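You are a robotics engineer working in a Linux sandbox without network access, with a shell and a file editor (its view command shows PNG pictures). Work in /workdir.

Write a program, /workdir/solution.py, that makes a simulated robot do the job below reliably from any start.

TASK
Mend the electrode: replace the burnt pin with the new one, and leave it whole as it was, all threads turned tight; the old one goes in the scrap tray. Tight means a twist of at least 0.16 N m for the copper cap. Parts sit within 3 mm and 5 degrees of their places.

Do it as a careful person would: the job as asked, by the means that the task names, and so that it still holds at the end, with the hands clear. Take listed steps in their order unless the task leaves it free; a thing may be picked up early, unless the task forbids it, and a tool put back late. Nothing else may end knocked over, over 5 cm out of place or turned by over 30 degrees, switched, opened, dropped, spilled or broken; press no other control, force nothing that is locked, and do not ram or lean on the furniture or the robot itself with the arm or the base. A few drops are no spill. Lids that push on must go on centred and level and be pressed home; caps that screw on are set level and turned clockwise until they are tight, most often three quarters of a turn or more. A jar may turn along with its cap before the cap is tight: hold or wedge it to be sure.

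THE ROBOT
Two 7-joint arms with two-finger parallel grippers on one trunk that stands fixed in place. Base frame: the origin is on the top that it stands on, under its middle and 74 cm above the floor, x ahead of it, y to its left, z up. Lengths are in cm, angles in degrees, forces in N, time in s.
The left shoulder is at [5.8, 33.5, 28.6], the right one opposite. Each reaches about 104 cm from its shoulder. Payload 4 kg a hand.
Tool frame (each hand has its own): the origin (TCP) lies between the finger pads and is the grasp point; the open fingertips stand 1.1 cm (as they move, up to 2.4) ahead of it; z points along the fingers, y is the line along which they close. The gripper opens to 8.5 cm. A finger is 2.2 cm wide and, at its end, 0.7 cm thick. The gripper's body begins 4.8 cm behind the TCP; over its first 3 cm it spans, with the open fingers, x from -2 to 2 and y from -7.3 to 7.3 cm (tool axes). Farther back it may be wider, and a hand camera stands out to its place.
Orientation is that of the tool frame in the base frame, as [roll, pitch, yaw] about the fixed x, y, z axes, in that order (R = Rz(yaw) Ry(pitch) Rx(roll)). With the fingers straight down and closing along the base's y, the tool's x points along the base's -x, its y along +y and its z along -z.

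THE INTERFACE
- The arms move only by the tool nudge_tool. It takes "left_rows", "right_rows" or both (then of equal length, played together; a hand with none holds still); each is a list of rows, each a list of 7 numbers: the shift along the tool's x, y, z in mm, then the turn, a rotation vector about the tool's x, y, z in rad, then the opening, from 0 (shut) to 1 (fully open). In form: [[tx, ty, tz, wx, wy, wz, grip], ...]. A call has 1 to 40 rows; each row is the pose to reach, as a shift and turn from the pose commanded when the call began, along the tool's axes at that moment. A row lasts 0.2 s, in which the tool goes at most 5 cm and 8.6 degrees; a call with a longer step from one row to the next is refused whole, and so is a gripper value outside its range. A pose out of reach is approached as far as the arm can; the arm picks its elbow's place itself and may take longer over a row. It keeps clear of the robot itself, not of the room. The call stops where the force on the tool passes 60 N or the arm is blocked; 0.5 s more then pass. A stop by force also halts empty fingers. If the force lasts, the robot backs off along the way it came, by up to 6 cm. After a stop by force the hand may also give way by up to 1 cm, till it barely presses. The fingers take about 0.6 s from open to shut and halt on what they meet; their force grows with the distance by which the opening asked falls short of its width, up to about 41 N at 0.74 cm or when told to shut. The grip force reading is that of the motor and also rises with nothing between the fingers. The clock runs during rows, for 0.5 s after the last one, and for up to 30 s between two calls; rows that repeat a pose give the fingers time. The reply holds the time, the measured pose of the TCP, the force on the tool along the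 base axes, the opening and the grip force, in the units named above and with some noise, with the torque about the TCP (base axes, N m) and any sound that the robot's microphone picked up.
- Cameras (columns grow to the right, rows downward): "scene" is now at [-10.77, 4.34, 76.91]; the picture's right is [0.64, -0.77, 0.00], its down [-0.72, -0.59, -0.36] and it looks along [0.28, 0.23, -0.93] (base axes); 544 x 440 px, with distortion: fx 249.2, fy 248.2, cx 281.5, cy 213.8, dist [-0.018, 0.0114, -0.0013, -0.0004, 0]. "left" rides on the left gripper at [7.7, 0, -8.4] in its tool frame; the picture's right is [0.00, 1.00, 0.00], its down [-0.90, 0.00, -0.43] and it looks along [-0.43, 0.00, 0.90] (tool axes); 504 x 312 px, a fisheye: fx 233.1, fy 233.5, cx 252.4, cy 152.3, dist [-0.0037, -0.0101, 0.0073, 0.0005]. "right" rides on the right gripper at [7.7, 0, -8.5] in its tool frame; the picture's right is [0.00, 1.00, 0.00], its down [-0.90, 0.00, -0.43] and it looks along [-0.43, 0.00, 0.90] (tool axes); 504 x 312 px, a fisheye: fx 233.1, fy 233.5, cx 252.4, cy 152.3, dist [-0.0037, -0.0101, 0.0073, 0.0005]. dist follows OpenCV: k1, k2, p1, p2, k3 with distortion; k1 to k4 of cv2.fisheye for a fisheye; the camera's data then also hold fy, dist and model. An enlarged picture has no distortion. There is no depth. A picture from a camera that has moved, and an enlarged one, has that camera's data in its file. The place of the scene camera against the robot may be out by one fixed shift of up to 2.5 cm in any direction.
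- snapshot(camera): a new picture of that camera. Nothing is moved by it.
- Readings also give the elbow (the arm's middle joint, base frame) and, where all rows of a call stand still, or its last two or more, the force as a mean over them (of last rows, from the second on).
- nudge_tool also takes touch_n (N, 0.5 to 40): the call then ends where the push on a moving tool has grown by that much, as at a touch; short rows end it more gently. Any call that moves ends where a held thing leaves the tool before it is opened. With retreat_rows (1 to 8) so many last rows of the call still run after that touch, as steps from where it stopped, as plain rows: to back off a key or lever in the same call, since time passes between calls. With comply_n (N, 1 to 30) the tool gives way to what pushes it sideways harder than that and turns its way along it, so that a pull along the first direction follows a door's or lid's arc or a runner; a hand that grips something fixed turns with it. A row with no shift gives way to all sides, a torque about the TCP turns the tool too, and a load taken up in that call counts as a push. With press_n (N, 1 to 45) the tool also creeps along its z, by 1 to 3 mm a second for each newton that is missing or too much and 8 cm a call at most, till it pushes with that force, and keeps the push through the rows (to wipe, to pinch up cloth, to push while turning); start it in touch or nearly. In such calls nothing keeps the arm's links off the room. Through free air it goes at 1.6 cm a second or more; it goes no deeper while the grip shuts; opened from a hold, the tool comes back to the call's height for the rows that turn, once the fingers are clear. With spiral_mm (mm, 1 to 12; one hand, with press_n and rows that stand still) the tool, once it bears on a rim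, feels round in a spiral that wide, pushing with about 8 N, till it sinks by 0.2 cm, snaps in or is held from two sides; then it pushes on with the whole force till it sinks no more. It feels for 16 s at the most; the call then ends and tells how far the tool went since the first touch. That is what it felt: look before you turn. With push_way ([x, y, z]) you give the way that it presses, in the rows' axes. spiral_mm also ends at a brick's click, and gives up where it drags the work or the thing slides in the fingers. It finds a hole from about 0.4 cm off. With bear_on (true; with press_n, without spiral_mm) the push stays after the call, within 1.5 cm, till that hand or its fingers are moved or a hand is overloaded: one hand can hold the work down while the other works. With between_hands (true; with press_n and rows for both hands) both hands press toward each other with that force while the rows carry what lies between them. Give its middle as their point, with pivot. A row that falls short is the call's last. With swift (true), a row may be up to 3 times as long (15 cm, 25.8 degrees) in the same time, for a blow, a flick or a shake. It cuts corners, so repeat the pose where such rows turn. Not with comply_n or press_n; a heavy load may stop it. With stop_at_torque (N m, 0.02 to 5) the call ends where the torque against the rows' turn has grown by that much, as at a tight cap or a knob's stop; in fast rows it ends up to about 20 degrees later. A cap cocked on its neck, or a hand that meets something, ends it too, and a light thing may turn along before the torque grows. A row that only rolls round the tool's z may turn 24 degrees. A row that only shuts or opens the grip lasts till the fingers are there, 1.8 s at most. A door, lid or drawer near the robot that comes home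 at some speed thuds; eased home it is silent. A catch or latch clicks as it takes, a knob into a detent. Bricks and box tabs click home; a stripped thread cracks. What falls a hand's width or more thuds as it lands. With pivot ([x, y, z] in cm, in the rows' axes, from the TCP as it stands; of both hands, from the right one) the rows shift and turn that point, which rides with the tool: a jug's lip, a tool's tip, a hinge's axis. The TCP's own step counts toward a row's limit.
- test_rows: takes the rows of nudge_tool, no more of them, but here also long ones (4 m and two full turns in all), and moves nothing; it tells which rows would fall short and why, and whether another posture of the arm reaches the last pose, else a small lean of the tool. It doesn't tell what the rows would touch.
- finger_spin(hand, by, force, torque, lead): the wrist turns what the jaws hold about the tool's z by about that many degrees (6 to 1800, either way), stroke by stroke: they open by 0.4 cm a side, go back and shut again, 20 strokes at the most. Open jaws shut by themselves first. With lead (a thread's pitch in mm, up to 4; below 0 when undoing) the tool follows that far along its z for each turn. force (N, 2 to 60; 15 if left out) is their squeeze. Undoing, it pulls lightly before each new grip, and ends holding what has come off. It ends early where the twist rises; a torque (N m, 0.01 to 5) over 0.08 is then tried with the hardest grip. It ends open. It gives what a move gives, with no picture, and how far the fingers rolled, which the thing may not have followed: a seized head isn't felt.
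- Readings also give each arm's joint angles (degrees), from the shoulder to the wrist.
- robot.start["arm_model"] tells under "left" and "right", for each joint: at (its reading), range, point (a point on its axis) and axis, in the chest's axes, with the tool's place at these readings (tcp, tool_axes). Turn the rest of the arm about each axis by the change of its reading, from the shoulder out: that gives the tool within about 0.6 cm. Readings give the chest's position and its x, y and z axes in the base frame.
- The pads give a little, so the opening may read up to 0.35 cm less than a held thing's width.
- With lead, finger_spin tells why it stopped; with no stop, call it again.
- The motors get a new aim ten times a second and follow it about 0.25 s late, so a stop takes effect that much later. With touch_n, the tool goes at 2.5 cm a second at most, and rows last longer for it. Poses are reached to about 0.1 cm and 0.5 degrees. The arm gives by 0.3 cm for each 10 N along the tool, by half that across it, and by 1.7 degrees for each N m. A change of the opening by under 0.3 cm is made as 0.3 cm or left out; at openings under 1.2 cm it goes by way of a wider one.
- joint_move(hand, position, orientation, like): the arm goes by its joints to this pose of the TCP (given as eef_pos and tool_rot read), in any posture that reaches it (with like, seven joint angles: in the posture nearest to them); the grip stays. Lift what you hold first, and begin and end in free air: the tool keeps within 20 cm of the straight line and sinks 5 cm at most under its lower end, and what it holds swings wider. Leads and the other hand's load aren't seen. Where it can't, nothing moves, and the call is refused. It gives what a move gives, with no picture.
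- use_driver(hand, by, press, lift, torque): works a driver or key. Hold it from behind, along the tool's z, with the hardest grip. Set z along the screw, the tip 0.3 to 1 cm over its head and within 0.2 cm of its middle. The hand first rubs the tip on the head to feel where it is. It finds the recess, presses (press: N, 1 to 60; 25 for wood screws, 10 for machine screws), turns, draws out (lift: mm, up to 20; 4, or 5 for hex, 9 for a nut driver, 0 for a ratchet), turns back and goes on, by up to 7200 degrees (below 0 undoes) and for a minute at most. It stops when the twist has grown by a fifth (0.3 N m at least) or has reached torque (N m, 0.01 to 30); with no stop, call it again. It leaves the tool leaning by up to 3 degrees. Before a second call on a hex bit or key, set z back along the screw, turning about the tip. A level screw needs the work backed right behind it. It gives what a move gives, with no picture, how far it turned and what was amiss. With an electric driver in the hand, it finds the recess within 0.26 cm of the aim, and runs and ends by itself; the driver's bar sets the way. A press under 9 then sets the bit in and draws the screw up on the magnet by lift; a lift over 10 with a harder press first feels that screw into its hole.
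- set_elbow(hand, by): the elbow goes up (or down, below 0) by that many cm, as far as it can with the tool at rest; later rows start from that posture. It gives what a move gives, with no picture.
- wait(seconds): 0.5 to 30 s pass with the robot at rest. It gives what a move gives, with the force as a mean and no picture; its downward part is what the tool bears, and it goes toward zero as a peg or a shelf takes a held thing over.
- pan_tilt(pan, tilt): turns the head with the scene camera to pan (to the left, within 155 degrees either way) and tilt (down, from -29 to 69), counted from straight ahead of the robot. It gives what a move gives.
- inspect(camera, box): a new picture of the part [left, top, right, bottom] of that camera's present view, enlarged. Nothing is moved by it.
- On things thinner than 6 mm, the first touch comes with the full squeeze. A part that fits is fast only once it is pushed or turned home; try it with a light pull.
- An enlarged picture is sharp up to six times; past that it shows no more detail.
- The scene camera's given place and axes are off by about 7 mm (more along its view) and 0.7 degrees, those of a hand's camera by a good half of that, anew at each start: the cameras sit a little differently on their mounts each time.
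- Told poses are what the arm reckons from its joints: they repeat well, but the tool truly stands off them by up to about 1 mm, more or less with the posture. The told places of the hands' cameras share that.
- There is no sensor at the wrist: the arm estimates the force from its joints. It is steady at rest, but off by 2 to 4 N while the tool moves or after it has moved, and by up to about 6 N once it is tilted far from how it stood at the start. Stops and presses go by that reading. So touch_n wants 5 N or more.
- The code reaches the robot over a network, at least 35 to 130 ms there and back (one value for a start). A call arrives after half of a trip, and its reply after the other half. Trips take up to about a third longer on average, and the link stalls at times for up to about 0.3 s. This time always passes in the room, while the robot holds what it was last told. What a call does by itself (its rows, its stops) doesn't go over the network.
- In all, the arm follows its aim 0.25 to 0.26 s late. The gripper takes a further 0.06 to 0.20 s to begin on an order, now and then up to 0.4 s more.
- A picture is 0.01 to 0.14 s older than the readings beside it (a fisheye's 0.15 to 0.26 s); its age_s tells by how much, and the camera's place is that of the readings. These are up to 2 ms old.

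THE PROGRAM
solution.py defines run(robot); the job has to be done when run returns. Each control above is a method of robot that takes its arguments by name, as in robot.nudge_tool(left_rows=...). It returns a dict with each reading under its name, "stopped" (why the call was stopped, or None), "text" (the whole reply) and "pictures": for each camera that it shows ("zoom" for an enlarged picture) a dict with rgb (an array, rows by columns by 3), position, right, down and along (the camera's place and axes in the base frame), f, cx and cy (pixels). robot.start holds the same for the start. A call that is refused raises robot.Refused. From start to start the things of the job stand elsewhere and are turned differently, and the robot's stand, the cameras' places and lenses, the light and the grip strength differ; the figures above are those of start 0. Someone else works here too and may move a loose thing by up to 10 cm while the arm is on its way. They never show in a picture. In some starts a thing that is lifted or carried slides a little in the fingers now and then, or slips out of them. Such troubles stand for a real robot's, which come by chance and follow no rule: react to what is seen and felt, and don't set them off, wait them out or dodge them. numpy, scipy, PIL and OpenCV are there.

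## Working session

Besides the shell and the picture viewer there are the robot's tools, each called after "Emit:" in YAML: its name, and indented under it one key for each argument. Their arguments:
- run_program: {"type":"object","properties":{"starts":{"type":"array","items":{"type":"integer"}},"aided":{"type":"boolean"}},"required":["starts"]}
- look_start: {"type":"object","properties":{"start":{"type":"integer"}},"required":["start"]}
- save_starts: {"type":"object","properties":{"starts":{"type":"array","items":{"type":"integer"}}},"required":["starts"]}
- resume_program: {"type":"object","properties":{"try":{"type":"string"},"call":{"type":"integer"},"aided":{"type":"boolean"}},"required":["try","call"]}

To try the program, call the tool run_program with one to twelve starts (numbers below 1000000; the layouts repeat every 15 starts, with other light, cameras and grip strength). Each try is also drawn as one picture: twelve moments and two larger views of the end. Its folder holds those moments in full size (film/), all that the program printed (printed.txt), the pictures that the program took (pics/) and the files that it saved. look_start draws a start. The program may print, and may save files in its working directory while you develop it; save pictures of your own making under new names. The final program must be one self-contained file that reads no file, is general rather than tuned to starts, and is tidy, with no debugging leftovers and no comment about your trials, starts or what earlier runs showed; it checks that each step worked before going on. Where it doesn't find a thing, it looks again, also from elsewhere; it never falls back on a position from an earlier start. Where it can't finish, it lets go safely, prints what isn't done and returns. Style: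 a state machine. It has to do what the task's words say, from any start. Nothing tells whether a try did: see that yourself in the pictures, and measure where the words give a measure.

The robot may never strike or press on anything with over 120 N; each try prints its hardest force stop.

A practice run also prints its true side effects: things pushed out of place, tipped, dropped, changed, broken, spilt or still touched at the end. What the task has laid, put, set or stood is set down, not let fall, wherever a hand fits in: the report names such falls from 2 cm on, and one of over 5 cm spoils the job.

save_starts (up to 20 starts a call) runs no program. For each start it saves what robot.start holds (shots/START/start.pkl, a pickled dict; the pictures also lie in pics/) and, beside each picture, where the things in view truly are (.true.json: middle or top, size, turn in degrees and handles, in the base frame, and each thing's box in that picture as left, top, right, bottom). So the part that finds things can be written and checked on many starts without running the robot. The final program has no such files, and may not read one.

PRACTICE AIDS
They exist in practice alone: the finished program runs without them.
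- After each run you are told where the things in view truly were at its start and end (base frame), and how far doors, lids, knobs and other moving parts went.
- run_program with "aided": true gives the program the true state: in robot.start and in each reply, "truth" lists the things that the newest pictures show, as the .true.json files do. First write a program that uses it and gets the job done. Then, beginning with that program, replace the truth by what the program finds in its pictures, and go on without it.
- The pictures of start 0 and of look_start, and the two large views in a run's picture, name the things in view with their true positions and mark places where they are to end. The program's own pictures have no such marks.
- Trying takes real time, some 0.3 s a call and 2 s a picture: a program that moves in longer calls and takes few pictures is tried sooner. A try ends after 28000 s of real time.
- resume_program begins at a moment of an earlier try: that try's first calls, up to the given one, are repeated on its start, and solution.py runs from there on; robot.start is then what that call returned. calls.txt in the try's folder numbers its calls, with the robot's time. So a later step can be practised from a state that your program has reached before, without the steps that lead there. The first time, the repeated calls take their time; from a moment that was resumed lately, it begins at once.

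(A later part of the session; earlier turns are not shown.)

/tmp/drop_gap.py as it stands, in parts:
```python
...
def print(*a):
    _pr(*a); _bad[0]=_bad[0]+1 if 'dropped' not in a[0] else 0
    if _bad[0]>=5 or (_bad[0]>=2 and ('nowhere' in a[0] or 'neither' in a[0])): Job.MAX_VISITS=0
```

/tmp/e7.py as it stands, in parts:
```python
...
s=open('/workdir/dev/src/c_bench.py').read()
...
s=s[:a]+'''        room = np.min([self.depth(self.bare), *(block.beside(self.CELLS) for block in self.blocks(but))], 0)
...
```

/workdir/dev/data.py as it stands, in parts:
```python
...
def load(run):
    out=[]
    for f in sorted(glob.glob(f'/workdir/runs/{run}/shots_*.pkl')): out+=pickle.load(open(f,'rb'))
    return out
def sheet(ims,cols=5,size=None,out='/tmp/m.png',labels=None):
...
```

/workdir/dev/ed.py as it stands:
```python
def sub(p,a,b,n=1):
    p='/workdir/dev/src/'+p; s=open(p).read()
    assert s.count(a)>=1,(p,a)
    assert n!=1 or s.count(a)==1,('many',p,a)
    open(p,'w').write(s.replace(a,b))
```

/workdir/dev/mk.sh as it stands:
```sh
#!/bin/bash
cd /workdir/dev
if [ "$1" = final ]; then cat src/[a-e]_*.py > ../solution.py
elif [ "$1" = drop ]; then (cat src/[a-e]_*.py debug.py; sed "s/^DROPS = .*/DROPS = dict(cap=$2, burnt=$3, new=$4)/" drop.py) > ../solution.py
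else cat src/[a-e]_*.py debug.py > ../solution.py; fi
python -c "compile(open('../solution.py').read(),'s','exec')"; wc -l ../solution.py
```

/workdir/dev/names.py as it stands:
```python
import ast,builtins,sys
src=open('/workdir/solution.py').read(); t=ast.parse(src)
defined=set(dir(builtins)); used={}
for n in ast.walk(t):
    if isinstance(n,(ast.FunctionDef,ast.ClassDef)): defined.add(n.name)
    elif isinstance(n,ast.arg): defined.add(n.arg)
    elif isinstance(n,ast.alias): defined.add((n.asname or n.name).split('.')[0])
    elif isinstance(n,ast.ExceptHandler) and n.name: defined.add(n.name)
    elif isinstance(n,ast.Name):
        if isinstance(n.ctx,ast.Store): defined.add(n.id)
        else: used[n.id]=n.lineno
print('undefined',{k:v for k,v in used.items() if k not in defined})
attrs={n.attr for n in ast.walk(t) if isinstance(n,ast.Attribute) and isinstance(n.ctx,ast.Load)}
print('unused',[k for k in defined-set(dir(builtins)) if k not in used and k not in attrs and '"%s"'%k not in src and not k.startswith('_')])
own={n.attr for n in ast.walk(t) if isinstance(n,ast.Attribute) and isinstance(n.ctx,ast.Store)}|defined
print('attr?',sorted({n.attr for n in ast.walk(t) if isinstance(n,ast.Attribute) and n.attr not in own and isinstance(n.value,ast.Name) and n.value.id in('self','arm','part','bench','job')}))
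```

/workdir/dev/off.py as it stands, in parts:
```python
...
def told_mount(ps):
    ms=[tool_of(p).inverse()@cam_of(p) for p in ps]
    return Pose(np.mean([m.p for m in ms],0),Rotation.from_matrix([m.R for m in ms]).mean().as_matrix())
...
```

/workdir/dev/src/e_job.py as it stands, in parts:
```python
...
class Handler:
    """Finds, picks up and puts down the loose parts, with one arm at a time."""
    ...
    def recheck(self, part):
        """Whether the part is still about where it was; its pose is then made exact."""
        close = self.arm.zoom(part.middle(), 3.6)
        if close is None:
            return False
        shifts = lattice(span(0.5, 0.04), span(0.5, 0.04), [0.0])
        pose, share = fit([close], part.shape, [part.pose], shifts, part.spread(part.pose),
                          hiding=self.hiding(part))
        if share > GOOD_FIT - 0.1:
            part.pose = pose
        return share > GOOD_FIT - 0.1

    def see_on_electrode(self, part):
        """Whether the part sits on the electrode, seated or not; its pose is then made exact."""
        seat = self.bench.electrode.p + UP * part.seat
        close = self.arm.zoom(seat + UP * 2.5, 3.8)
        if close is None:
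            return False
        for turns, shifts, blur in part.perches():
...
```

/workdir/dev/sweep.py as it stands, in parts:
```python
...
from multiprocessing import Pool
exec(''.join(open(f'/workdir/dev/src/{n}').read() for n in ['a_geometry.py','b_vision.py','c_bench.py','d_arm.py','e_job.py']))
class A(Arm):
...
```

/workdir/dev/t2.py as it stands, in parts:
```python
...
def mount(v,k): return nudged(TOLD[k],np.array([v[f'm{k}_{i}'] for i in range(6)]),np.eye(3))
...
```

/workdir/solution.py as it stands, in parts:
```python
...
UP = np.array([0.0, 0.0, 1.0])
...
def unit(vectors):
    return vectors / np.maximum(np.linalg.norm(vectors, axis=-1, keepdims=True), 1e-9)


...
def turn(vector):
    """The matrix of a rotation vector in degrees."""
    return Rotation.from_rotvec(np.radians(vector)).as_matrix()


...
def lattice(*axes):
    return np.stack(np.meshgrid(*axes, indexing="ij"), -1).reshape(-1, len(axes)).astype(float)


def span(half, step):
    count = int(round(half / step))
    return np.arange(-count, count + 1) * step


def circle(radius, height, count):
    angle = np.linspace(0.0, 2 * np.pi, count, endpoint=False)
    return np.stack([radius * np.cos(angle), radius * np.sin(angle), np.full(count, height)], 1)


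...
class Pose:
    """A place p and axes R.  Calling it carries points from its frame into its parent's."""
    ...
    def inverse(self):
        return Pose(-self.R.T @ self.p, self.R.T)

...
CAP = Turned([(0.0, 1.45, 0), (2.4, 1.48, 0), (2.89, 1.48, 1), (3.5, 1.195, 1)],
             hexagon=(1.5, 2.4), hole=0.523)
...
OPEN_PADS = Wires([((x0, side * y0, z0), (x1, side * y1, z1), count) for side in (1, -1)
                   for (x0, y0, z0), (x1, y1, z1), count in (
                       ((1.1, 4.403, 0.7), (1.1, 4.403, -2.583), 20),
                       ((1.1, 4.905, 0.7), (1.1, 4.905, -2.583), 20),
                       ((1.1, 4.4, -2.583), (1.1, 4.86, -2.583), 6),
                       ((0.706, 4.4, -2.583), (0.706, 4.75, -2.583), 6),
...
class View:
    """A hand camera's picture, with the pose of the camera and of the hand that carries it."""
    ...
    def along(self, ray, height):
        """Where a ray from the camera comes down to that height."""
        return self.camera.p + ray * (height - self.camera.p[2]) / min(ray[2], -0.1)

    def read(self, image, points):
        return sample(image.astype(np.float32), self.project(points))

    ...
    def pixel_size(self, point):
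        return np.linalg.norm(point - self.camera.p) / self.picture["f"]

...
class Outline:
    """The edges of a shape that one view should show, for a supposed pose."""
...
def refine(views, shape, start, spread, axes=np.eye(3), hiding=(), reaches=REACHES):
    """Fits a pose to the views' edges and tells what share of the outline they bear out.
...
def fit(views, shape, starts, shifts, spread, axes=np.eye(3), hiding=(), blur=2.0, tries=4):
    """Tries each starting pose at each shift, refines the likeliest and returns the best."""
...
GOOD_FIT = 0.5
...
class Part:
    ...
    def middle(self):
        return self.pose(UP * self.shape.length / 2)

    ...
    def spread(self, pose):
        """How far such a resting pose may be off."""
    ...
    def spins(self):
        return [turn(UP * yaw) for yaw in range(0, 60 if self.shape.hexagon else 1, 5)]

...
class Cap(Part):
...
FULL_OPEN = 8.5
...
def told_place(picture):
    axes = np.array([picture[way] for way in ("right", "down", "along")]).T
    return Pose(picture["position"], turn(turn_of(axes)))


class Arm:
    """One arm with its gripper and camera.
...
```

Emit:
run_program:
  starts: [840009,840010,840011,840012,840013,840014,840015,840016,840017,840018,840019,840020]

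```text
start 840009: the program ran to its end; ended at 401 s after 272 calls; force stops 0; side effects: none; picture: runs/056_start840009/film.png
truly, at the start (base frame, cm): pin middle [23.1, 9.2, 2.8], turned -101.0 degrees; copper cap middle [14.5, 18.0, 8.5], turned 90.0 degrees; burnt pin middle [14.5, 18.0, 9.1], turned 90.0 degrees; scrap top [15.5, 2.0, 0.4], turned 90.0 degrees; scrap tray middle [15.5, 2.0, 1.4], turned 90.0 degrees
truly, at the end (base frame, cm): pin middle [14.5, 18.0, 9.1], turned -81.0 degrees; copper cap middle [14.5, 18.0, 8.5], turned 30.0 degrees; burnt pin middle [16.8, 1.8, 1.1], turned 71.0 degrees; scrap top [15.5, 2.0, 0.4], turned 90.0 degrees; scrap tray middle [15.5, 2.0, 1.4], turned 90.0 degrees; pin stand middle [16.5, 33.0, 0.8], turned 90.0 degrees; electrode leaflet middle [-14.3, 27.8, 13.3], turned 91.0 degrees
truly, parts that move: sample box lid flap turns from 90 (shut) to 0 (open) degrees: 0 at the start, 0 to 0 on the way, 0 at the end
take_cap: the copper cap is no longer where it was
Done: the new pin is in, the cap is tight and the burnt pin lies in the scrap tray.

start 840010: the program ran to its end; ended at 373 s after 255 calls; force stops 0; side effects: none; picture: runs/056_start840010/film.png
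truly, at the start (base frame, cm): pin middle [24.2, 19.8, 2.8], turned -9.0 degrees; copper cap middle [19.5, 23.0, 8.5], turned 90.0 degrees; burnt pin middle [19.5, 23.0, 9.1], turned 90.0 degrees; scrap top [20.5, 7.0, 0.4], turned 90.0 degrees; scrap tray middle [20.5, 7.0, 1.4], turned 90.0 degrees; pin stand middle [21.5, 38.0, 0.8], turned 90.0 degrees
truly, at the end (base frame, cm): pin middle [19.5, 23.0, 9.1], turned -29.0 degrees; copper cap middle [19.5, 23.0, 8.5], turned 30.0 degrees; burnt pin middle [21.2, 6.6, 1.1], turned 51.0 degrees; scrap top [20.5, 7.0, 0.4], turned 90.0 degrees; scrap tray middle [20.5, 7.0, 1.4], turned 90.0 degrees; pin stand middle [21.5, 38.0, 0.8], turned 90.0 degrees; electrode leaflet middle [-12.2, 28.2, 13.3], turned 84.0 degrees
Done: the new pin is in, the cap is tight and the burnt pin lies in the scrap tray.

start 840011: the program ran to its end; ended at 376 s after 255 calls; force stops 0; side effects: none; picture: runs/056_start840011/film.png
truly, at the start (base frame, cm): pin middle [19.5, 14.0, 2.8], turned 67.0 degrees; copper cap middle [14.5, 8.0, 8.5], turned 90.0 degrees; burnt pin middle [14.5, 8.0, 9.1], turned 90.0 degrees; scrap top [15.5, -8.0, 0.4], turned 90.0 degrees; scrap tray middle [15.5, -8.0, 1.4], turned 90.0 degrees
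truly, at the end (base frame, cm): pin middle [14.5, 8.0, 9.1], turned 88.0 degrees; copper cap middle [14.5, 8.0, 8.5], turned -30.0 degrees; burnt pin middle [16.8, -7.5, 1.1], turned 91.0 degrees; scrap top [15.5, -8.0, 0.4], turned 90.0 degrees; scrap tray middle [15.5, -8.0, 1.4], turned 90.0 degrees; pin stand middle [16.5, 23.0, 0.8], turned 90.0 degrees
Done: the new pin is in, the cap is tight and the burnt pin lies in the scrap tray.

start 840012: the program ran to its end; ended at 373 s after 259 calls; force stops 0; side effects: none; picture: runs/056_start840012/film.png
truly, at the start (base frame, cm): pin middle [23.1, 13.6, 2.8], turned 136.0 degrees; copper cap middle [14.5, 18.0, 8.5], turned 90.0 degrees; burnt pin middle [14.5, 18.0, 9.1], turned 90.0 degrees; scrap top [15.5, 2.0, 0.4], turned 90.0 degrees
truly, at the end (base frame, cm): pin middle [14.5, 18.0, 9.1], turned 136.0 degrees; copper cap middle [14.5, 18.0, 8.5], turned 150.0 degrees; burnt pin middle [16.8, 1.6, 1.1], turned 70.0 degrees; scrap top [15.5, 2.0, 0.4], turned 90.0 degrees; scrap tray middle [15.5, 2.0, 1.4], turned 90.0 degrees; pin stand middle [16.5, 33.0, 0.8], turned 90.0 degrees; electrode leaflet middle [-12.5, 27.0, 13.3], turned 90.0 degrees
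truly, parts that move: sample box lid flap turns from 90 (shut) to 0 (open) degrees: 0 at the start, 0 to 0 on the way, 0 at the end
Done: the new pin is in, the cap is tight and the burnt pin lies in the scrap tray.

start 840013: the program ran to its end; ended at 412 s after 278 calls; force stops 0; side effects: none; picture: runs/056_start840013/film.png
truly, at the start (base frame, cm): pin middle [2.7, 10.7, 2.8], turned -106.0 degrees; copper cap middle [14.5, -2.0, 8.5], turned 90.0 degrees; scrap top [15.5, -18.0, 0.4], turned 90.0 degrees
truly, at the end (base frame, cm): pin middle [14.5, -2.0, 9.1], turned -143.0 degrees; copper cap middle [14.5, -2.0, 8.5], turned 30.0 degrees; burnt pin middle [16.8, -16.8, 1.1], turned -31.0 degrees; scrap top [15.5, -18.0, 0.4], turned 90.0 degrees; scrap tray middle [15.5, -18.0, 1.4], turned 90.0 degrees; welded offcut middle [19.5, -66.0, 1.1], turned 96.0 degrees; red puck middle [11.5, -66.0, 1.0], turned 90.0 degrees; pin stand middle [16.5, 13.0, 0.8], turned 90.0 degrees; sample box right lid wing middle [19.8, -80.9, 0.2], turned to 0.0 degrees (shut 90.0, open 0.0); sample box lid flap middle [10.5, -74.3, 0.2], turned to 0.0 degrees (shut 90.0, open 0.0); sample box lid middle [10.5, -81.1, 0.2], turned to -0.0 degrees (shut 90.0, open 0.0); sample box right back ear middle [20.7, -88.5, 0.2], turned to 0.0 degrees (shut 90.0, open 0.0); electrode leaflet middle [-20.5, 3.2, 13.3], turned 101.0 degrees
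truly, parts that move: sample box right lid wing turns from 90 (shut) to 0 (open) degrees: 0 at the start, 0 to 0 on the way, 0 at the end; sample box lid flap turns from 90 (shut) to 0 (open) degrees: 0 at the start, 0 to 0 on the way, 0 at the end; sample box lid turns from 90 (shut) to 0 (open) degrees: -0 at the start, -0 to -0 on the way, -0 at the end; sample box right back ear turns from 90 (shut) to 0 (open) degrees: 0 at the start, 0 to 0 on the way, 0 at the end
unscrew: the copper cap slipped out of the fingers
Done: the new pin is in, the cap is tight and the burnt pin lies in the scrap tray.

start 840014: the program ran to its end; ended at 382 s after 273 calls; force stops 0; side effects: none; picture: runs/056_start840014/film.png
truly, at the start (base frame, cm): pin middle [23.7, 1.1, 2.8], turned 21.0 degrees; copper cap middle [14.5, 3.0, 8.5], turned 90.0 degrees; burnt pin middle [14.5, 3.0, 9.1], turned 90.0 degrees; scrap top [15.5, -13.0, 0.4], turned 90.0 degrees; pin stand middle [16.5, 18.0, 0.8], turned 90.0 degrees; scrap tray middle [15.5, -13.0, 1.4], turned 90.0 degrees
truly, at the end (base frame, cm): pin middle [14.5, 3.0, 9.1], turned 20.0 degrees; copper cap middle [14.5, 3.0, 8.5], turned 29.0 degrees; burnt pin middle [16.4, -12.0, 1.1], turned -49.0 degrees; scrap top [15.5, -13.0, 0.4], turned 90.0 degrees; scrap tray middle [15.5, -13.0, 1.4], turned 90.0 degrees; welded offcut middle [19.5, -61.0, 1.1], turned 96.0 degrees; red puck middle [11.5, -61.0, 1.0], turned 90.0 degrees; sample box right lid wing middle [19.8, -75.9, 0.2], turned to 0.0 degrees (shut 90.0, open 0.0); electrode leaflet middle [-19.0, -1.5, 13.3], turned 94.0 degrees; pin stand middle [16.5, 18.0, 0.8], turned 90.0 degrees; sample box lid flap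 middle [10.5, -69.3, 0.2], turned to 0.0 degrees (shut 90.0, open 0.0); sample box right back ear middle [20.7, -83.5, 0.2], turned to 0.0 degrees (shut 90.0, open 0.0); sample box lid middle [10.5, -76.1, 0.2], turned to -0.0 degrees (shut 90.0, open 0.0); sample box back wall middle [10.5, -83.4, 0.2], turned to -0.0 degrees (shut 90.0, open 0.0)
truly, parts that move: sample box right lid wing turns from 90 (shut) to 0 (open) degrees: 0 at the start, 0 to 0 on the way, 0 at the end; sample box lid flap turns from 90 (shut) to 0 (open) degrees: 0 at the start, 0 to 0 on the way, 0 at the end; sample box right back ear turns from 90 (shut) to 0 (open) degrees: 0 at the start, 0 to 0 on the way, 0 at the end; sample box lid turns from 90 (shut) to 0 (open) degrees: -0 at the start, -0 to -0 on the way, -0 at the end; sample box back wall turns from 90 (shut) to 0 (open) degrees: -0 at the start, -0 to -0 on the way, -0 at the end
take_cap: the copper cap is no longer where it was
Done: the new pin is in, the cap is tight and the burnt pin lies in the scrap tray.

start 840015: the program ran to its end; ended at 374 s after 266 calls; force stops 0; side effects: none; picture: runs/056_start840015/film.png
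truly, at the start (base frame, cm): pin middle [14.7, 25.6, 2.8], turned -63.0 degrees; copper cap middle [19.5, 23.0, 8.5], turned 90.0 degrees; burnt pin middle [19.5, 23.0, 9.1], turned 90.0 degrees; scrap top [20.5, 7.0, 0.4], turned 90.0 degrees; scrap tray middle [20.5, 7.0, 1.4], turned 90.0 degrees; pin stand middle [21.5, 38.0, 0.8], turned 90.0 degrees
truly, at the end (base frame, cm): pin middle [19.5, 23.0, 9.1], turned -23.0 degrees; copper cap middle [19.5, 23.0, 8.5], turned 150.0 degrees; burnt pin middle [21.5, 6.4, 1.1], turned 51.0 degrees; scrap top [20.5, 7.0, 0.4], turned 90.0 degrees; scrap tray middle [20.5, 7.0, 1.4], turned 90.0 degrees; pin stand middle [21.5, 38.0, 0.8], turned 90.0 degrees; electrode leaflet middle [-10.2, 28.2, 13.3], turned 89.0 degrees
Done: the new pin is in, the cap is tight and the burnt pin lies in the scrap tray.

start 840016: the program ran to its end; ended at 363 s after 260 calls; force stops 0; side effects: none; picture: runs/056_start840016/film.png
truly, at the start (base frame, cm): pin middle [18.5, 1.3, 2.8], turned -58.0 degrees; copper cap middle [14.5, 8.0, 8.5], turned 90.0 degrees; burnt pin middle [14.5, 8.0, 9.1], turned 90.0 degrees; scrap top [15.5, -8.0, 0.4], turned 90.0 degrees; scrap tray middle [15.5, -8.0, 1.4], turned 90.0 degrees
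truly, at the end (base frame, cm): pin middle [14.5, 8.0, 9.1], turned -59.0 degrees; copper cap middle [14.5, 8.0, 8.5], turned -30.0 degrees; burnt pin middle [16.4, -8.1, 1.1], turned 70.0 degrees; scrap top [15.5, -8.0, 0.4], turned 90.0 degrees; scrap tray middle [15.5, -8.0, 1.4], turned 90.0 degrees; pin stand middle [16.5, 23.0, 0.8], turned 90.0 degrees; electrode leaflet middle [-21.8, 4.2, 13.3], turned 99.0 degrees
Done: the new pin is in, the cap is tight and the burnt pin lies in the scrap tray.

start 840017: the program ran to its end; ended at 407 s after 287 calls; force stops 0; side effects: none; picture: runs/056_start840017/film.png
truly, at the start (base frame, cm): pin middle [19.6, 3.3, 2.8], turned -126.0 degrees; copper cap middle [14.5, 8.0, 8.5], turned 90.0 degrees; burnt pin middle [14.5, 8.0, 9.1], turned 90.0 degrees; scrap top [15.5, -8.0, 0.4], turned 90.0 degrees; scrap tray middle [15.5, -8.0, 1.4], turned 90.0 degrees
truly, at the end (base frame, cm): pin middle [14.5, 8.0, 9.1], turned 153.0 degrees; copper cap middle [14.5, 8.0, 8.5], turned -30.0 degrees; burnt pin middle [16.2, -8.1, 1.1], turned 70.0 degrees; scrap top [15.5, -8.0, 0.4], turned 90.0 degrees; scrap tray middle [15.5, -8.0, 1.4], turned 90.0 degrees; pin stand middle [16.5, 23.0, 0.8], turned 90.0 degrees; electrode leaflet middle [-22.1, 11.3, 13.3], turned 84.0 degrees
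take_cap: the copper cap is no longer where it was
Done: the new pin is in, the cap is tight and the burnt pin lies in the scrap tray.

start 840018: the program ran to its end; ended at 356 s after 255 calls; force stops 0; side effects: none; picture: runs/056_start840018/film.png
truly, at the start (base frame, cm): pin middle [23.6, 20.3, 2.8], turned 145.0 degrees; copper cap middle [14.5, 8.0, 8.5], turned 90.0 degrees; burnt pin middle [14.5, 8.0, 9.1], turned 90.0 degrees; scrap top [15.5, -8.0, 0.4], turned 90.0 degrees; scrap tray middle [15.5, -8.0, 1.4], turned 90.0 degrees; pin stand middle [16.5, 23.0, 0.8], turned 90.0 degrees
truly, at the end (base frame, cm): pin middle [14.5, 8.0, 9.1], turned 145.0 degrees; copper cap middle [14.5, 8.0, 8.5], turned -30.0 degrees; burnt pin middle [16.3, -8.1, 1.1], turned 71.0 degrees; scrap top [15.5, -8.0, 0.4], turned 90.0 degrees; scrap tray middle [15.5, -8.0, 1.4], turned 90.0 degrees; pin stand middle [16.5, 23.0, 0.8], turned 90.0 degrees; electrode leaflet middle [-18.9, 8.5, 13.3], turned 97.0 degrees
Done: the new pin is in, the cap is tight and the burnt pin lies in the scrap tray.

start 840019: the program ran to its end; ended at 406 s after 296 calls; force stops 0; side effects: none; picture: runs/056_start840019/film.png
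truly, at the start (base frame, cm): pin middle [22.0, 20.7, 2.8], turned -50.0 degrees; copper cap middle [14.5, 18.0, 8.5], turned 90.0 degrees; burnt pin middle [14.5, 18.0, 9.1], turned 90.0 degrees; scrap top [15.5, 2.0, 0.4], turned 90.0 degrees; scrap tray middle [15.5, 2.0, 1.4], turned 90.0 degrees; pin stand middle [16.5, 33.0, 0.8], turned 90.0 degrees
truly, at the end (base frame, cm): pin middle [14.5, 18.0, 9.1], turned -50.0 degrees; copper cap middle [14.5, 18.0, 8.5], turned -150.0 degrees; burnt pin middle [16.5, 2.1, 1.1], turned 71.0 degrees; scrap top [15.5, 2.0, 0.4], turned 90.0 degrees; scrap tray middle [15.5, 2.0, 1.4], turned 90.0 degrees; pin stand middle [16.5, 33.0, 0.8], turned 90.0 degrees; electrode leaflet middle [-15.8, 26.8, 13.3], turned 85.0 degrees
truly, parts that move: sample box lid flap turns from 90 (shut) to 0 (open) degrees: 0 at the start, 0 to 0 on the way, 0 at the end; sample box lid turns from 90 (shut) to 0 (open) degrees: -0 at the start, -0 to -0 on the way, -0 at the end; sample box right lid wing turns from 90 (shut) to 0 (open) degrees: 0 at the start, 0 to 0 on the way, 0 at the end
take_cap: the copper cap is no longer where it was
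take_cap: the copper cap is no longer where it was
Done: the new pin is in, the cap is tight and the burnt pin lies in the scrap tray.

start 840020: the program ran to its end; ended at 361 s after 257 calls; force stops 0; side effects: none; picture: runs/056_start840020/film.png
truly, at the start (base frame, cm): pin middle [14.4, 17.8, 2.8], turned -66.0 degrees; copper cap middle [19.5, 23.0, 8.5], turned 90.0 degrees; burnt pin middle [19.5, 23.0, 9.1], turned 90.0 degrees; scrap top [20.5, 7.0, 0.4], turned 90.0 degrees; scrap tray middle [20.5, 7.0, 1.4], turned 90.0 degrees; pin stand middle [21.5, 38.0, 0.8], turned 90.0 degrees
truly, at the end (base frame, cm): pin middle [19.5, 23.0, 9.1], turned -146.0 degrees; copper cap middle [19.5, 23.0, 8.5], turned 30.0 degrees; burnt pin middle [21.2, 6.5, 1.1], turned 51.0 degrees; scrap top [20.5, 7.0, 0.4], turned 90.0 degrees; scrap tray middle [20.5, 7.0, 1.4], turned 90.0 degrees; pin stand middle [21.5, 38.0, 0.8], turned 90.0 degrees
Done: the new pin is in, the cap is tight and the burnt pin lies in the scrap tray.
```

```bash
cd /workdir/runs/056_start840019 && ls pics/*.png | sed 's#pics/##' | tr '\n' ' '; echo; sed -n 155,225p calls.txt | tr '\n' ';'; echo; cat /workdir/dev/mont.py
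```

```text
000_left.png 000_right.png 000_scene.png 006_zoom.png 007_zoom.png 010_right.png 011_zoom.png 015_zoom.png 016_right.png 017_zoom.png 021_zoom.png 022_right.png 026_zoom.png 027_right.png 031_right.png 032_zoom.png 112_zoom.png 117_zoom.png 127_right.png 128_zoom.png 138_zoom.png 143_right.png 146_zoom.png 147_right.png 158_right.png 161_right.png 162_zoom.png 166_zoom.png 170_zoom.png 173_zoom.png 177_zoom.png 187_right.png 188_zoom.png 191_right.png 192_zoom.png 197_zoom.png 201_right.png 202_zoom.png 203_zoom.png 215_zoom.png 219_zoom.png 224_right.png 225_zoom.png 237_zoom.png 241_zoom.png 244_zoom.png 249_zoom.png 259_right.png 260_zoom.png 329_right.png 330_zoom.png 333_right.png 
155 227.3 s test_rows;156 228.5 s nudge_tool;157 229.6 s nudge_tool;158 229.7 s snapshot;159 229.8 s inspect;160 230.1 s test_rows;161 233.4 s nudge_tool;162 233.5 s snapshot;163 233.6 s inspect;164 235.4 s nudge_tool;165 235.5 s test_rows;166 237.3 s nudge_tool;167 237.4 s inspect;168 237.7 s test_rows;169 237.8 s test_rows;170 239.6 s nudge_tool;171 239.7 s snapshot;172 240.0 s inspect;173 240.3 s inspect;174 241.9 s nudge_tool;175 242.0 s test_rows;176 242.1 s test_rows;177 242.2 s test_rows;178 242.3 s test_rows;179 242.4 s test_rows;180 242.5 s test_rows;181 242.6 s test_rows;182 242.6 s test_rows;183 242.7 s test_rows;184 245.9 s nudge_tool;185 246.0 s inspect;186 247.4 s nudge_tool;187 252.2 s nudge_tool;188 252.2 s inspect;189 252.6 s test_rows;190 252.7 s test_rows;191 254.8 s nudge_tool;192 256.6 s nudge_tool;193 256.6 s snapshot;194 256.7 s inspect;195 258.1 s nudge_tool;196 258.2 s test_rows;197 258.3 s test_rows;198 258.4 s test_rows;199 258.5 s test_rows;200 258.6 s test_rows;201 258.7 s test_rows;202 258.8 s test_rows;203 258.9 s test_rows;204 259.0 s test_rows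;205 262.1 s nudge_tool;206 262.2 s inspect;207 263.6 s nudge_tool;208 268.4 s nudge_tool;209 268.5 s inspect;210 270.5 s nudge_tool;211 272.6 s nudge_tool;212 272.7 s inspect;213 273.0 s test_rows;214 275.0 s nudge_tool;215 279.2 s nudge_tool;216 280.4 s nudge_tool;217 280.4 s inspect;218 282.0 s nudge_tool;219 288.2 s nudge_tool;220 289.6 s nudge_tool;221 291.7 s nudge_tool;222 291.8 s test_rows;223 291.9 s test_rows;224 293.3 s nudge_tool;225 294.6 s nudge_tool;
import sys,glob
from PIL import Image, ImageDraw
def mont(fs,out='/tmp/m.png',cols=3,scale=1.0):
    ims=[Image.open(f).convert('RGB') for f in fs]
    if scale!=1: ims=[i.resize((int(i.width*scale),int(i.height*scale)),Image.LANCZOS) for i in ims]
    w=max(i.width for i in ims); h=max(i.height for i in ims)
    rows=(len(ims)+cols-1)//cols
    W=Image.new('RGB',(w*min(cols,len(ims)),h*rows))
    d=ImageDraw.Draw(W)
    for k,(i,f) in enumerate(zip(ims,fs)):
        W.paste(i,((k%cols)*w,(k//cols)*h)); d.text(((k%cols)*w+3,(k//cols)*h+3),'/'.join(f.split('/')[-3:]).replace('/pics',''),fill=(255,255,0))
    W.save(out)
if __name__=='__main__':
    a=sys.argv[1:]; cols=3; scale=1.0; out='/tmp/m.png'
    while a and a[0].startswith('-'):
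        if a[0]=='-c': cols=int(a[1])
        if a[0]=='-s': scale=float(a[1])
        if a[0]=='-o': out=a[1]
        a=a[2:]
    mont(a,out,cols,scale)
```

View /workdir/runs/056_start840013/film.png

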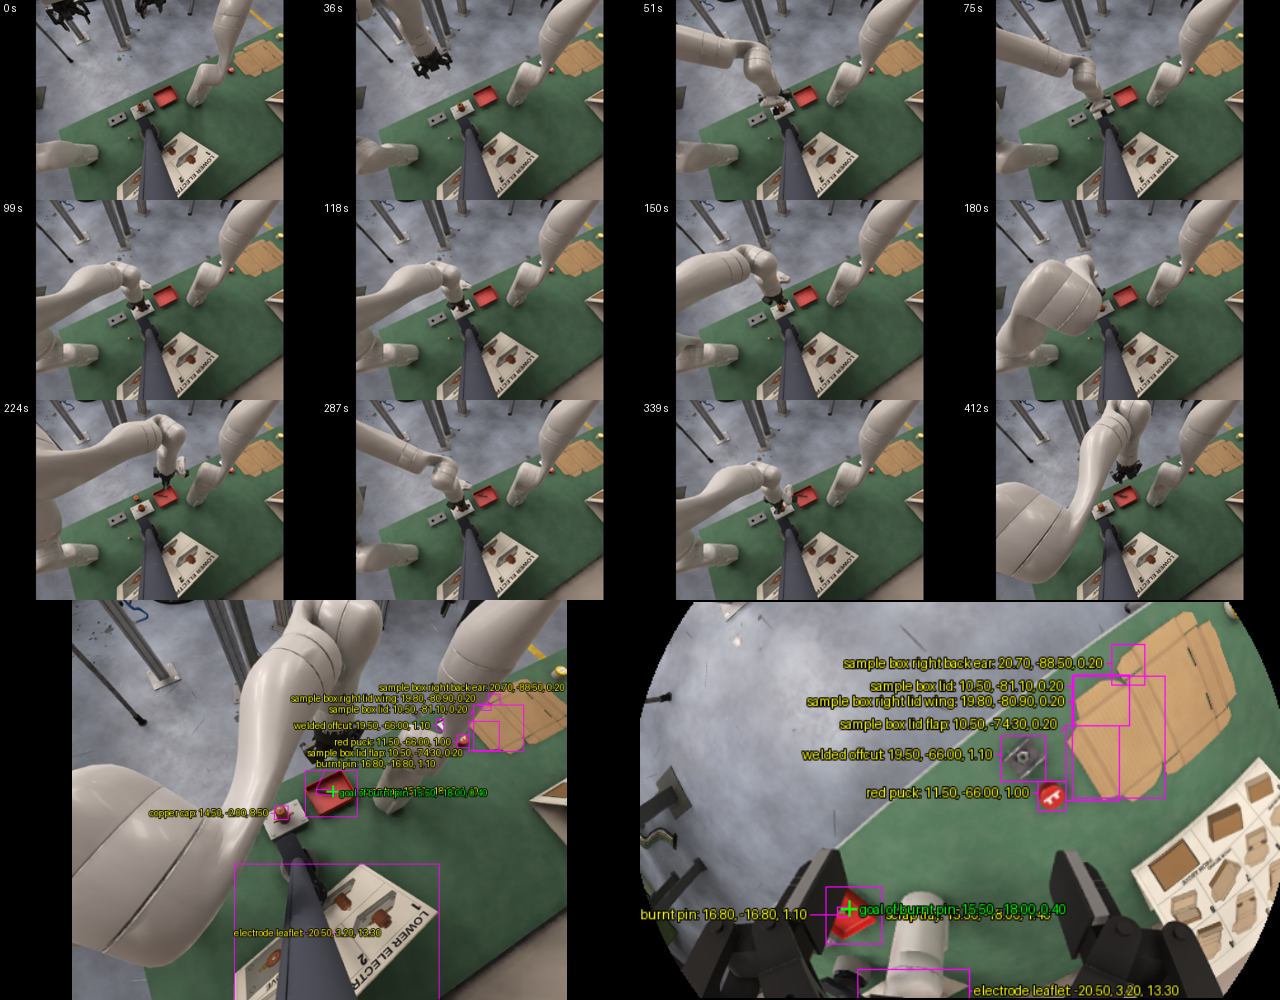

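```bash
cd /workdir/runs/056_start840019/pics && python /workdir/dev/mont.py -c 4 -s 0.62 191_right.png 192_zoom.png 197_zoom.png 201_right.png 203_zoom.png 215_zoom.png 219_zoom.png 224_right.png 225_zoom.png 237_zoom.png 241_zoom.png 260_zoom.png
```

```text
(no output)
```

View /tmp/m.png

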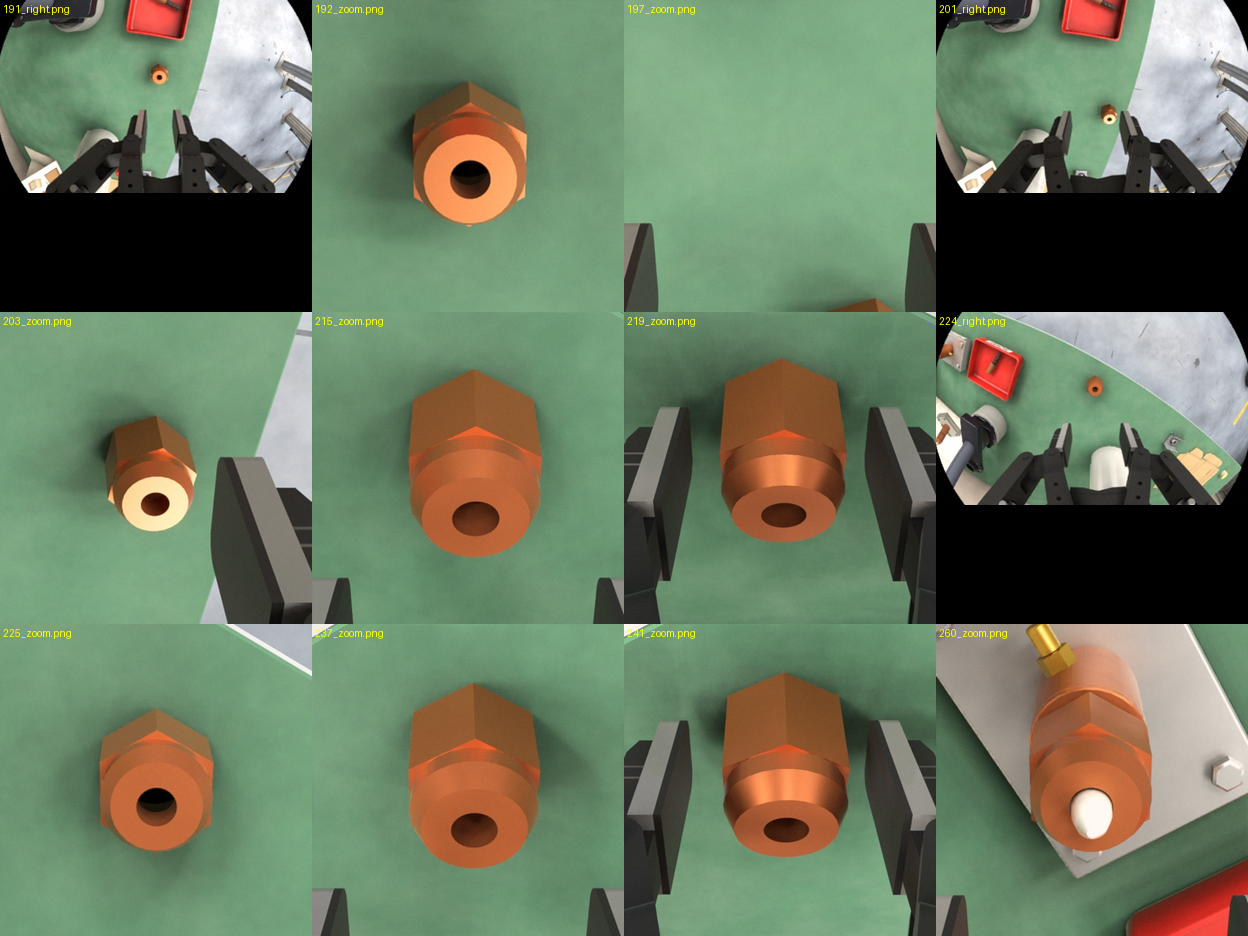

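```bash
cd /workdir/dev && cat off.py; echo ----; cat data.py | head -40; echo ----; cat ../runs/056_start840019/pics/219_zoom.json; echo; cat ../runs/056_start840019/pics/000_right.json
```

```text
# offline helpers
import numpy as np, pickle, cv2, glob
for f in sorted(glob.glob('/workdir/dev/src/[abc]_*.py')): exec(compile(open(f).read(),f,'exec'))
from data import load, sheet, S11
def tool_of(p): return Pose(p['tcp'],Rotation.from_euler('xyz',p['rot'],degrees=True).as_matrix())
def cam_of(p):
    u,_,vt=np.linalg.svd(np.array([p['right'],p['down'],p['along']]).T); return Pose(p['position'],u@vt)
def told_mount(ps):
    ms=[tool_of(p).inverse()@cam_of(p) for p in ps]
    return Pose(np.mean([m.p for m in ms],0),Rotation.from_matrix([m.R for m in ms]).mean().as_matrix())
def view_of(p,mount): return View(p,tool_of(p),mount,float(p['width']))
def truth(p,name):
    t=[t for t in p['truth'] if t['name']==name]; return t[0] if t else None
def draw(view,shape,pose,hiding=(),im=None):
    im=np.ascontiguousarray(view.picture['rgb']).copy() if im is None else im
    for u in Outline(view,shape,pose,hiding).pixels: cv2.circle(im,(int(round(u[0]*16)),int(round(u[1]*16))),14,(0,255,255),-1,cv2.LINE_AA,4)
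    return im
def view_of(p,mount,told=None):
    return View(p,tool_of(p) if told is None else cam_of(p)@told.inverse(),mount,float(p['width']))
def ba(obs,val,sig,reaches):
    """obs: list of (keys, fn(val)->(view,shape,pose,hiding)); val/sig dicts name->float"""
    names=list(val); idx={n:i for i,n in enumerate(names)}; v0=dict(val); S=np.array([sig[n] for n in names])
    for reach in reaches:
        rows=[]
        for keys,fn in obs:
            view,shape,pose,hid=fn(val); o=Outline(view,shape,pose,hid)
            if len(o.points)<5: continue
            eye=pose.inverse()(view.camera.p); allp,_=shape.edges(eye)
            sel=[int(np.argmin(np.linalg.norm(allp-q,axis=1))) for q in o.points]
            J=np.zeros((len(sel),len(names)))
            for k in keys:
                w=dict(val); w[k]+=1e-4; v2,s2,p2,_=fn(w); a=s2.edges(eye)[0]
                if len(a)!=len(allp): continue
                J[:,idx[k]]=((v2.project(p2(a[sel]))-o.pixels)*o.normals).sum(1)/1e-4
            e,w=o.match(reach); rows.append((J,e,w))
        J,e,w=(np.concatenate(x) for x in zip(*rows)); d=np.zeros(len(names)); sf=np.array([val[n]-v0[n] for n in names])
        for _ in range(4):
            t=w/(1+((e-J@d)/(.3*reach))**2)/4
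            A=J.T@(J*t[:,None])+np.diag(1/S**2); d=np.linalg.solve(A,J.T@(t*e)-sf/S**2)
        for n in names: val[n]+=d[idx[n]]
        print('reach',reach,'inl',((np.abs(e-J@d)<1.2)*w).mean().round(3),'med',np.median(np.abs(e-J@d)[w>.5]).round(2))
    return val
def calib(s,M):
    vs=[View(p,Pose(),M,8.5) for p in s if p['tag'] in('fl','fr')]
    ax=M.R
    shifts=lattice(span(1.0,.06),span(1.0,.06),span(1.5,.15))@ax.T
    Q,q=fit(vs,OPEN_PADS,[Pose()],shifts,[.5,.5,.5,.4,.4,.4],blur=3.0)
    Q,q=refine(vs,OPEN_PADS,Q,[.5,.5,.5,.4,.4,.4])
    return Q.inverse()@M,q
def fits(pat,who=None,shape=None):
    for f in sorted(glob.glob('/workdir/runs/%s*/fit_*.pkl'%pat)):
        d=pickle.load(open(f,'rb'))
        if (who and d['who']!=who) or (shape and d['shape']!=shape): continue
        pic=dict(d['lens'],rgb=cv2.imdecode(d['jpg'],1)); tool=Pose(*d['tool'])
        d['view']=View(pic,tool,tool.inverse()@Pose(*d['cam']),d['width']); d['starts']=[Pose(*s) for s in d['starts']]
        d['pose']=Pose(*d['pose']); d['hiding']=[(globals()[s],Pose(*P)) for s,P in d['hiding']]; d['id']=f[14:-4].replace('_start','s').replace('fit_','')
        yield d
----
import pickle,glob,numpy as np
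from PIL import Image, ImageDraw
def load(run):
    out=[]
    for f in sorted(glob.glob(f'/workdir/runs/{run}/shots_*.pkl')): out+=pickle.load(open(f,'rb'))
    return out
def sheet(ims,cols=5,size=None,out='/tmp/m.png',labels=None):
    ims=[Image.fromarray(np.ascontiguousarray(i).astype(np.uint8)) for i in ims]
    if size: ims=[i.resize((size,int(i.height*size/i.width)),Image.LANCZOS) for i in ims]
    w=max(i.width for i in ims); h=max(i.height for i in ims); rows=(len(ims)+cols-1)//cols
    W=Image.new('RGB',(w*min(cols,len(ims)),h*rows)); d=ImageDraw.Draw(W)
    for k,i in enumerate(ims):
        W.paste(i,((k%cols)*w,(k//cols)*h))
        if labels: d.text(((k%cols)*w+3,(k//cols)*h+3),str(labels[k]),fill=(255,255,0))
    W.save(out)
S11=[0,1,2,4,5,6,8,10,13,14]
----
{"position": [30.6, -14.61, 8.96], "right": [0.4936, -0.8697, 0.003], "down": [-0.6615, -0.3732, 0.6506], "along": [-0.5646, -0.3231, -0.7595], "f": 834.1, "cx": 228.1, "cy": 54.1, "age_s": 0.209}
{"position": [29.73, 5.34, 40.53], "right": [0.0005, 1.0, 0.0016], "down": [0.903, -0.0012, 0.4296], "along": [0.4296, 0.0012, -0.903], "f": 233.1, "cx": 252.4, "cy": 152.3, "fy": 233.5, "dist": [-0.0037, -0.0101, 0.0073, 0.0005], "model": "fisheye", "age_s": 0.203}
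```

Emit:
save_starts:
  starts: [840019]

```text
shots/840019: start.pkl, pics/000_scene.true.json, pics/000_right.true.json, pics/000_left.true.json
```

```bash
cd /workdir/dev && cat > t12.py <<'E'
import pickle, json, sys, numpy as np, cv2
from PIL import Image
exec(open('/workdir/solution.py').read())
from data import sheet
D='/workdir/runs/056_start840019/pics/'
def pic(n):
    p=json.load(open(D+n+'.json')); p['rgb']=np.array(Image.open(D+n+'.png').convert('RGB')); return p
class R: start=pickle.load(open('/workdir/shots/840019/start.pkl','rb'))
arm=Arm(R,'right')
views=[View(pic(n),Pose(),arm.mount,FULL_OPEN) for n in('006_zoom','007_zoom')]
shifts = lattice(span(1.2, 0.06), span(1.2, 0.06), span(1.5, 0.15)) @ arm.mount.R.T
sp=[.5,.5,.5,.4,.4,.4]
pads,_=fit(views,OPEN_PADS,[Pose()],shifts,sp,blur=3.0); pads,q=refine(views,OPEN_PADS,pads,sp); print('cal',q)
arm.mount=pads.inverse()@arm.mount
def view(n,w):
    p=pic(n); return View(p,told_place(p)@arm.told_mount.inverse(),arm.mount,w)
def draw(v,pose):
    im=v.picture['rgb'].copy()
    for u in Outline(v,CAP,pose).pixels: cv2.circle(im,(int(u[0]*16),int(u[1]*16)),20,(0,255,255),-1,cv2.LINE_AA,4)
    return im
cap=Cap('c'); v=view('203_zoom',4.7)
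c=v.along(unit(v.camera.R@np.array([(v.size[0]/2-v.picture['cx'])/v.picture['f'],(v.size[1]/2-v.picture['cy'])/v.picture['f'],1])),2.2)
pose,q=fit([v],CAP,[Pose(c*[1,1,0],r) for r in cap.spins()],lattice(span(.9,.06),span(.9,.06),[0.]),[.5,.5,0,0,0,3.],blur=2.5)
print('203',pose.p.round(2),round(pose.yaw,1),round(q,2)); ims=[draw(v,pose)]; lab=['203 %.2f'%q]
for n in ('215_zoom','219_zoom','225_zoom','237_zoom','241_zoom'):
    v=view(n,4.7)
    p2,q=fit([v],CAP,[pose],lattice(span(.5,.04),span(.5,.04),[0.]),cap.spread(pose))
    p3,q3=fit([v],CAP,[pose],lattice(span(.5,.04),span(.5,.04),[0.]),[.5,.5,.1,.5,.5,3.])
    print(n,p2.p.round(2),round(p2.yaw,1),round(q,2),'| free z',p3.p.round(2),round(p3.tilt,1),round(q3,2), 'px/cm',round(1/v.pixel_size(pose.p+UP*1.7)))
    ims.append(draw(v,p2)); lab.append('%s %.2f'%(n,q))
    if q>.4: pose=p2
sheet(ims,3,420,labels=lab)
E
python t12.py
```

```text
cal 0.993563175201416
203 [ 21.98 -19.43   0.  ] 29.5 0.94
215_zoom [ 22.09 -19.47   0.  ] 29.5 0.89 | free z [ 22.07 -19.48  -0.03] 0.1 0.89 px/cm 67
219_zoom [ 22.26 -19.42   0.  ] 29.1 0.37 | free z [ 22.06 -19.51  -0.15] 0.1 0.91 px/cm 62
225_zoom [ 22.11 -19.45   0.  ] 29.4 0.86 | free z [ 2.211e+01 -1.944e+01 -1.000e-02] 0.2 0.86 px/cm 58
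237_zoom [ 22.19 -19.53   0.  ] 29.4 0.9 | free z [ 22.16 -19.51  -0.05] 0.1 0.89 px/cm 66
241_zoom [ 22.15 -19.55   0.  ] 29.3 0.94 | free z [ 22.11 -19.53  -0.04] 0.2 0.94 px/cm 62
```

View /tmp/m.png

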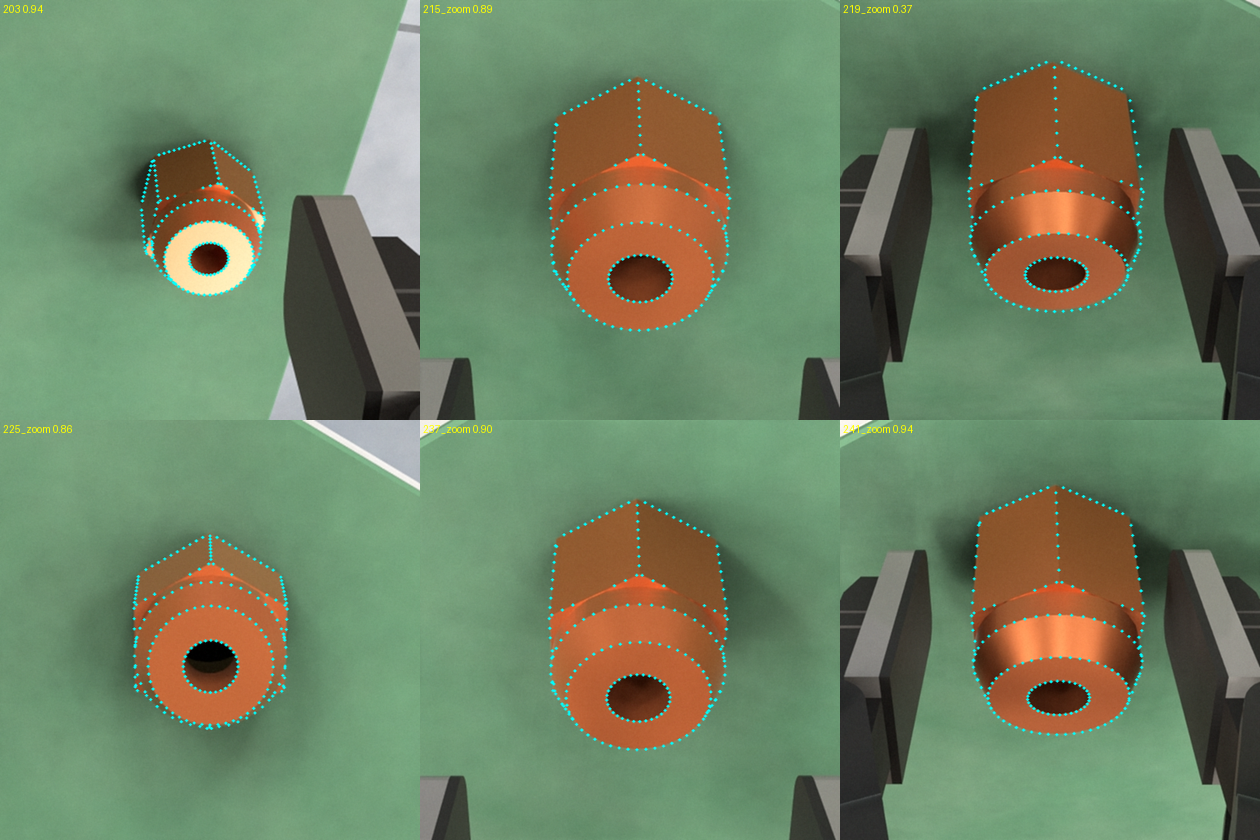

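```bash
cd /workdir/dev && python - <<'E'
from ed import sub
sub('e_job.py','''        """Whether the part is still about where it was; its pose is then made exact."""
        close = self.arm.zoom(part.middle(), 3.6)
        if close is None:
            return False
        shifts = lattice(span(0.5, 0.04), span(0.5, 0.04), [0.0])
        pose, share = fit([close], part.shape, [part.pose], shifts, part.spread(part.pose),
                          hiding=self.hiding(part))
        if share > GOOD_FIT - 0.1:
            part.pose = pose
        return share > GOOD_FIT - 0.1
''','''        """Whether the part is still about where it was; its pose is then made exact.

        A second fit frees its height a little, as the arm's own reckoning may be off by so much.
        """
        close = self.arm.zoom(part.middle(), 3.6)
        if close is None:
            return False
        shifts = lattice(span(0.5, 0.04), span(0.5, 0.04), [0.0])
        for slack, needed in ((0.0, GOOD_FIT - 0.1), (0.1, GOOD_FIT + 0.1)):
            spread = np.add(part.spread(part.pose), [0.0, 0.0, slack, 0.0, 0.0, 0.0])
            pose, share = fit([close], part.shape, [part.pose], shifts, spread,
                              hiding=self.hiding(part))
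            if share > needed:
                part.pose = pose
                return True
        return False
''')
E
bash mk.sh final; python names.py; awk 'length>100' ../solution.py; mkdir -p bak/v8 && cp src/*.py bak/v8/ && cp ../solution.py bak/final_v8.py
cat >> t12.py <<'E'
class A:
    def zoom(s,*a): return s.v
h=Handler.__new__(Handler); h.arm=A(); h.hiding=lambda p:()
for n,p in (('219_zoom',[22.09,-19.47,0]),('197_zoom',None)):
    h.arm.v=v=view(n,4.7)
    if p is None: p=v.along(unit(v.camera.R@np.array([(v.size[0]/2-v.picture['cx'])/v.picture['f'],(v.size[1]/2-v.picture['cy'])/v.picture['f'],1])),1.75)*[1,1,0]
    cap.pose=Pose(p,turn(UP*29.5)); print(n,h.recheck(cap),cap.pose.p.round(2))
E
python t12.py | tail -2
```

```text
1737 ../solution.py
undefined {}
unused ['run']
attr? []
219_zoom True [ 22.06 -19.51  -0.15]
197_zoom False [ 17.46 -11.29   0.  ]
```

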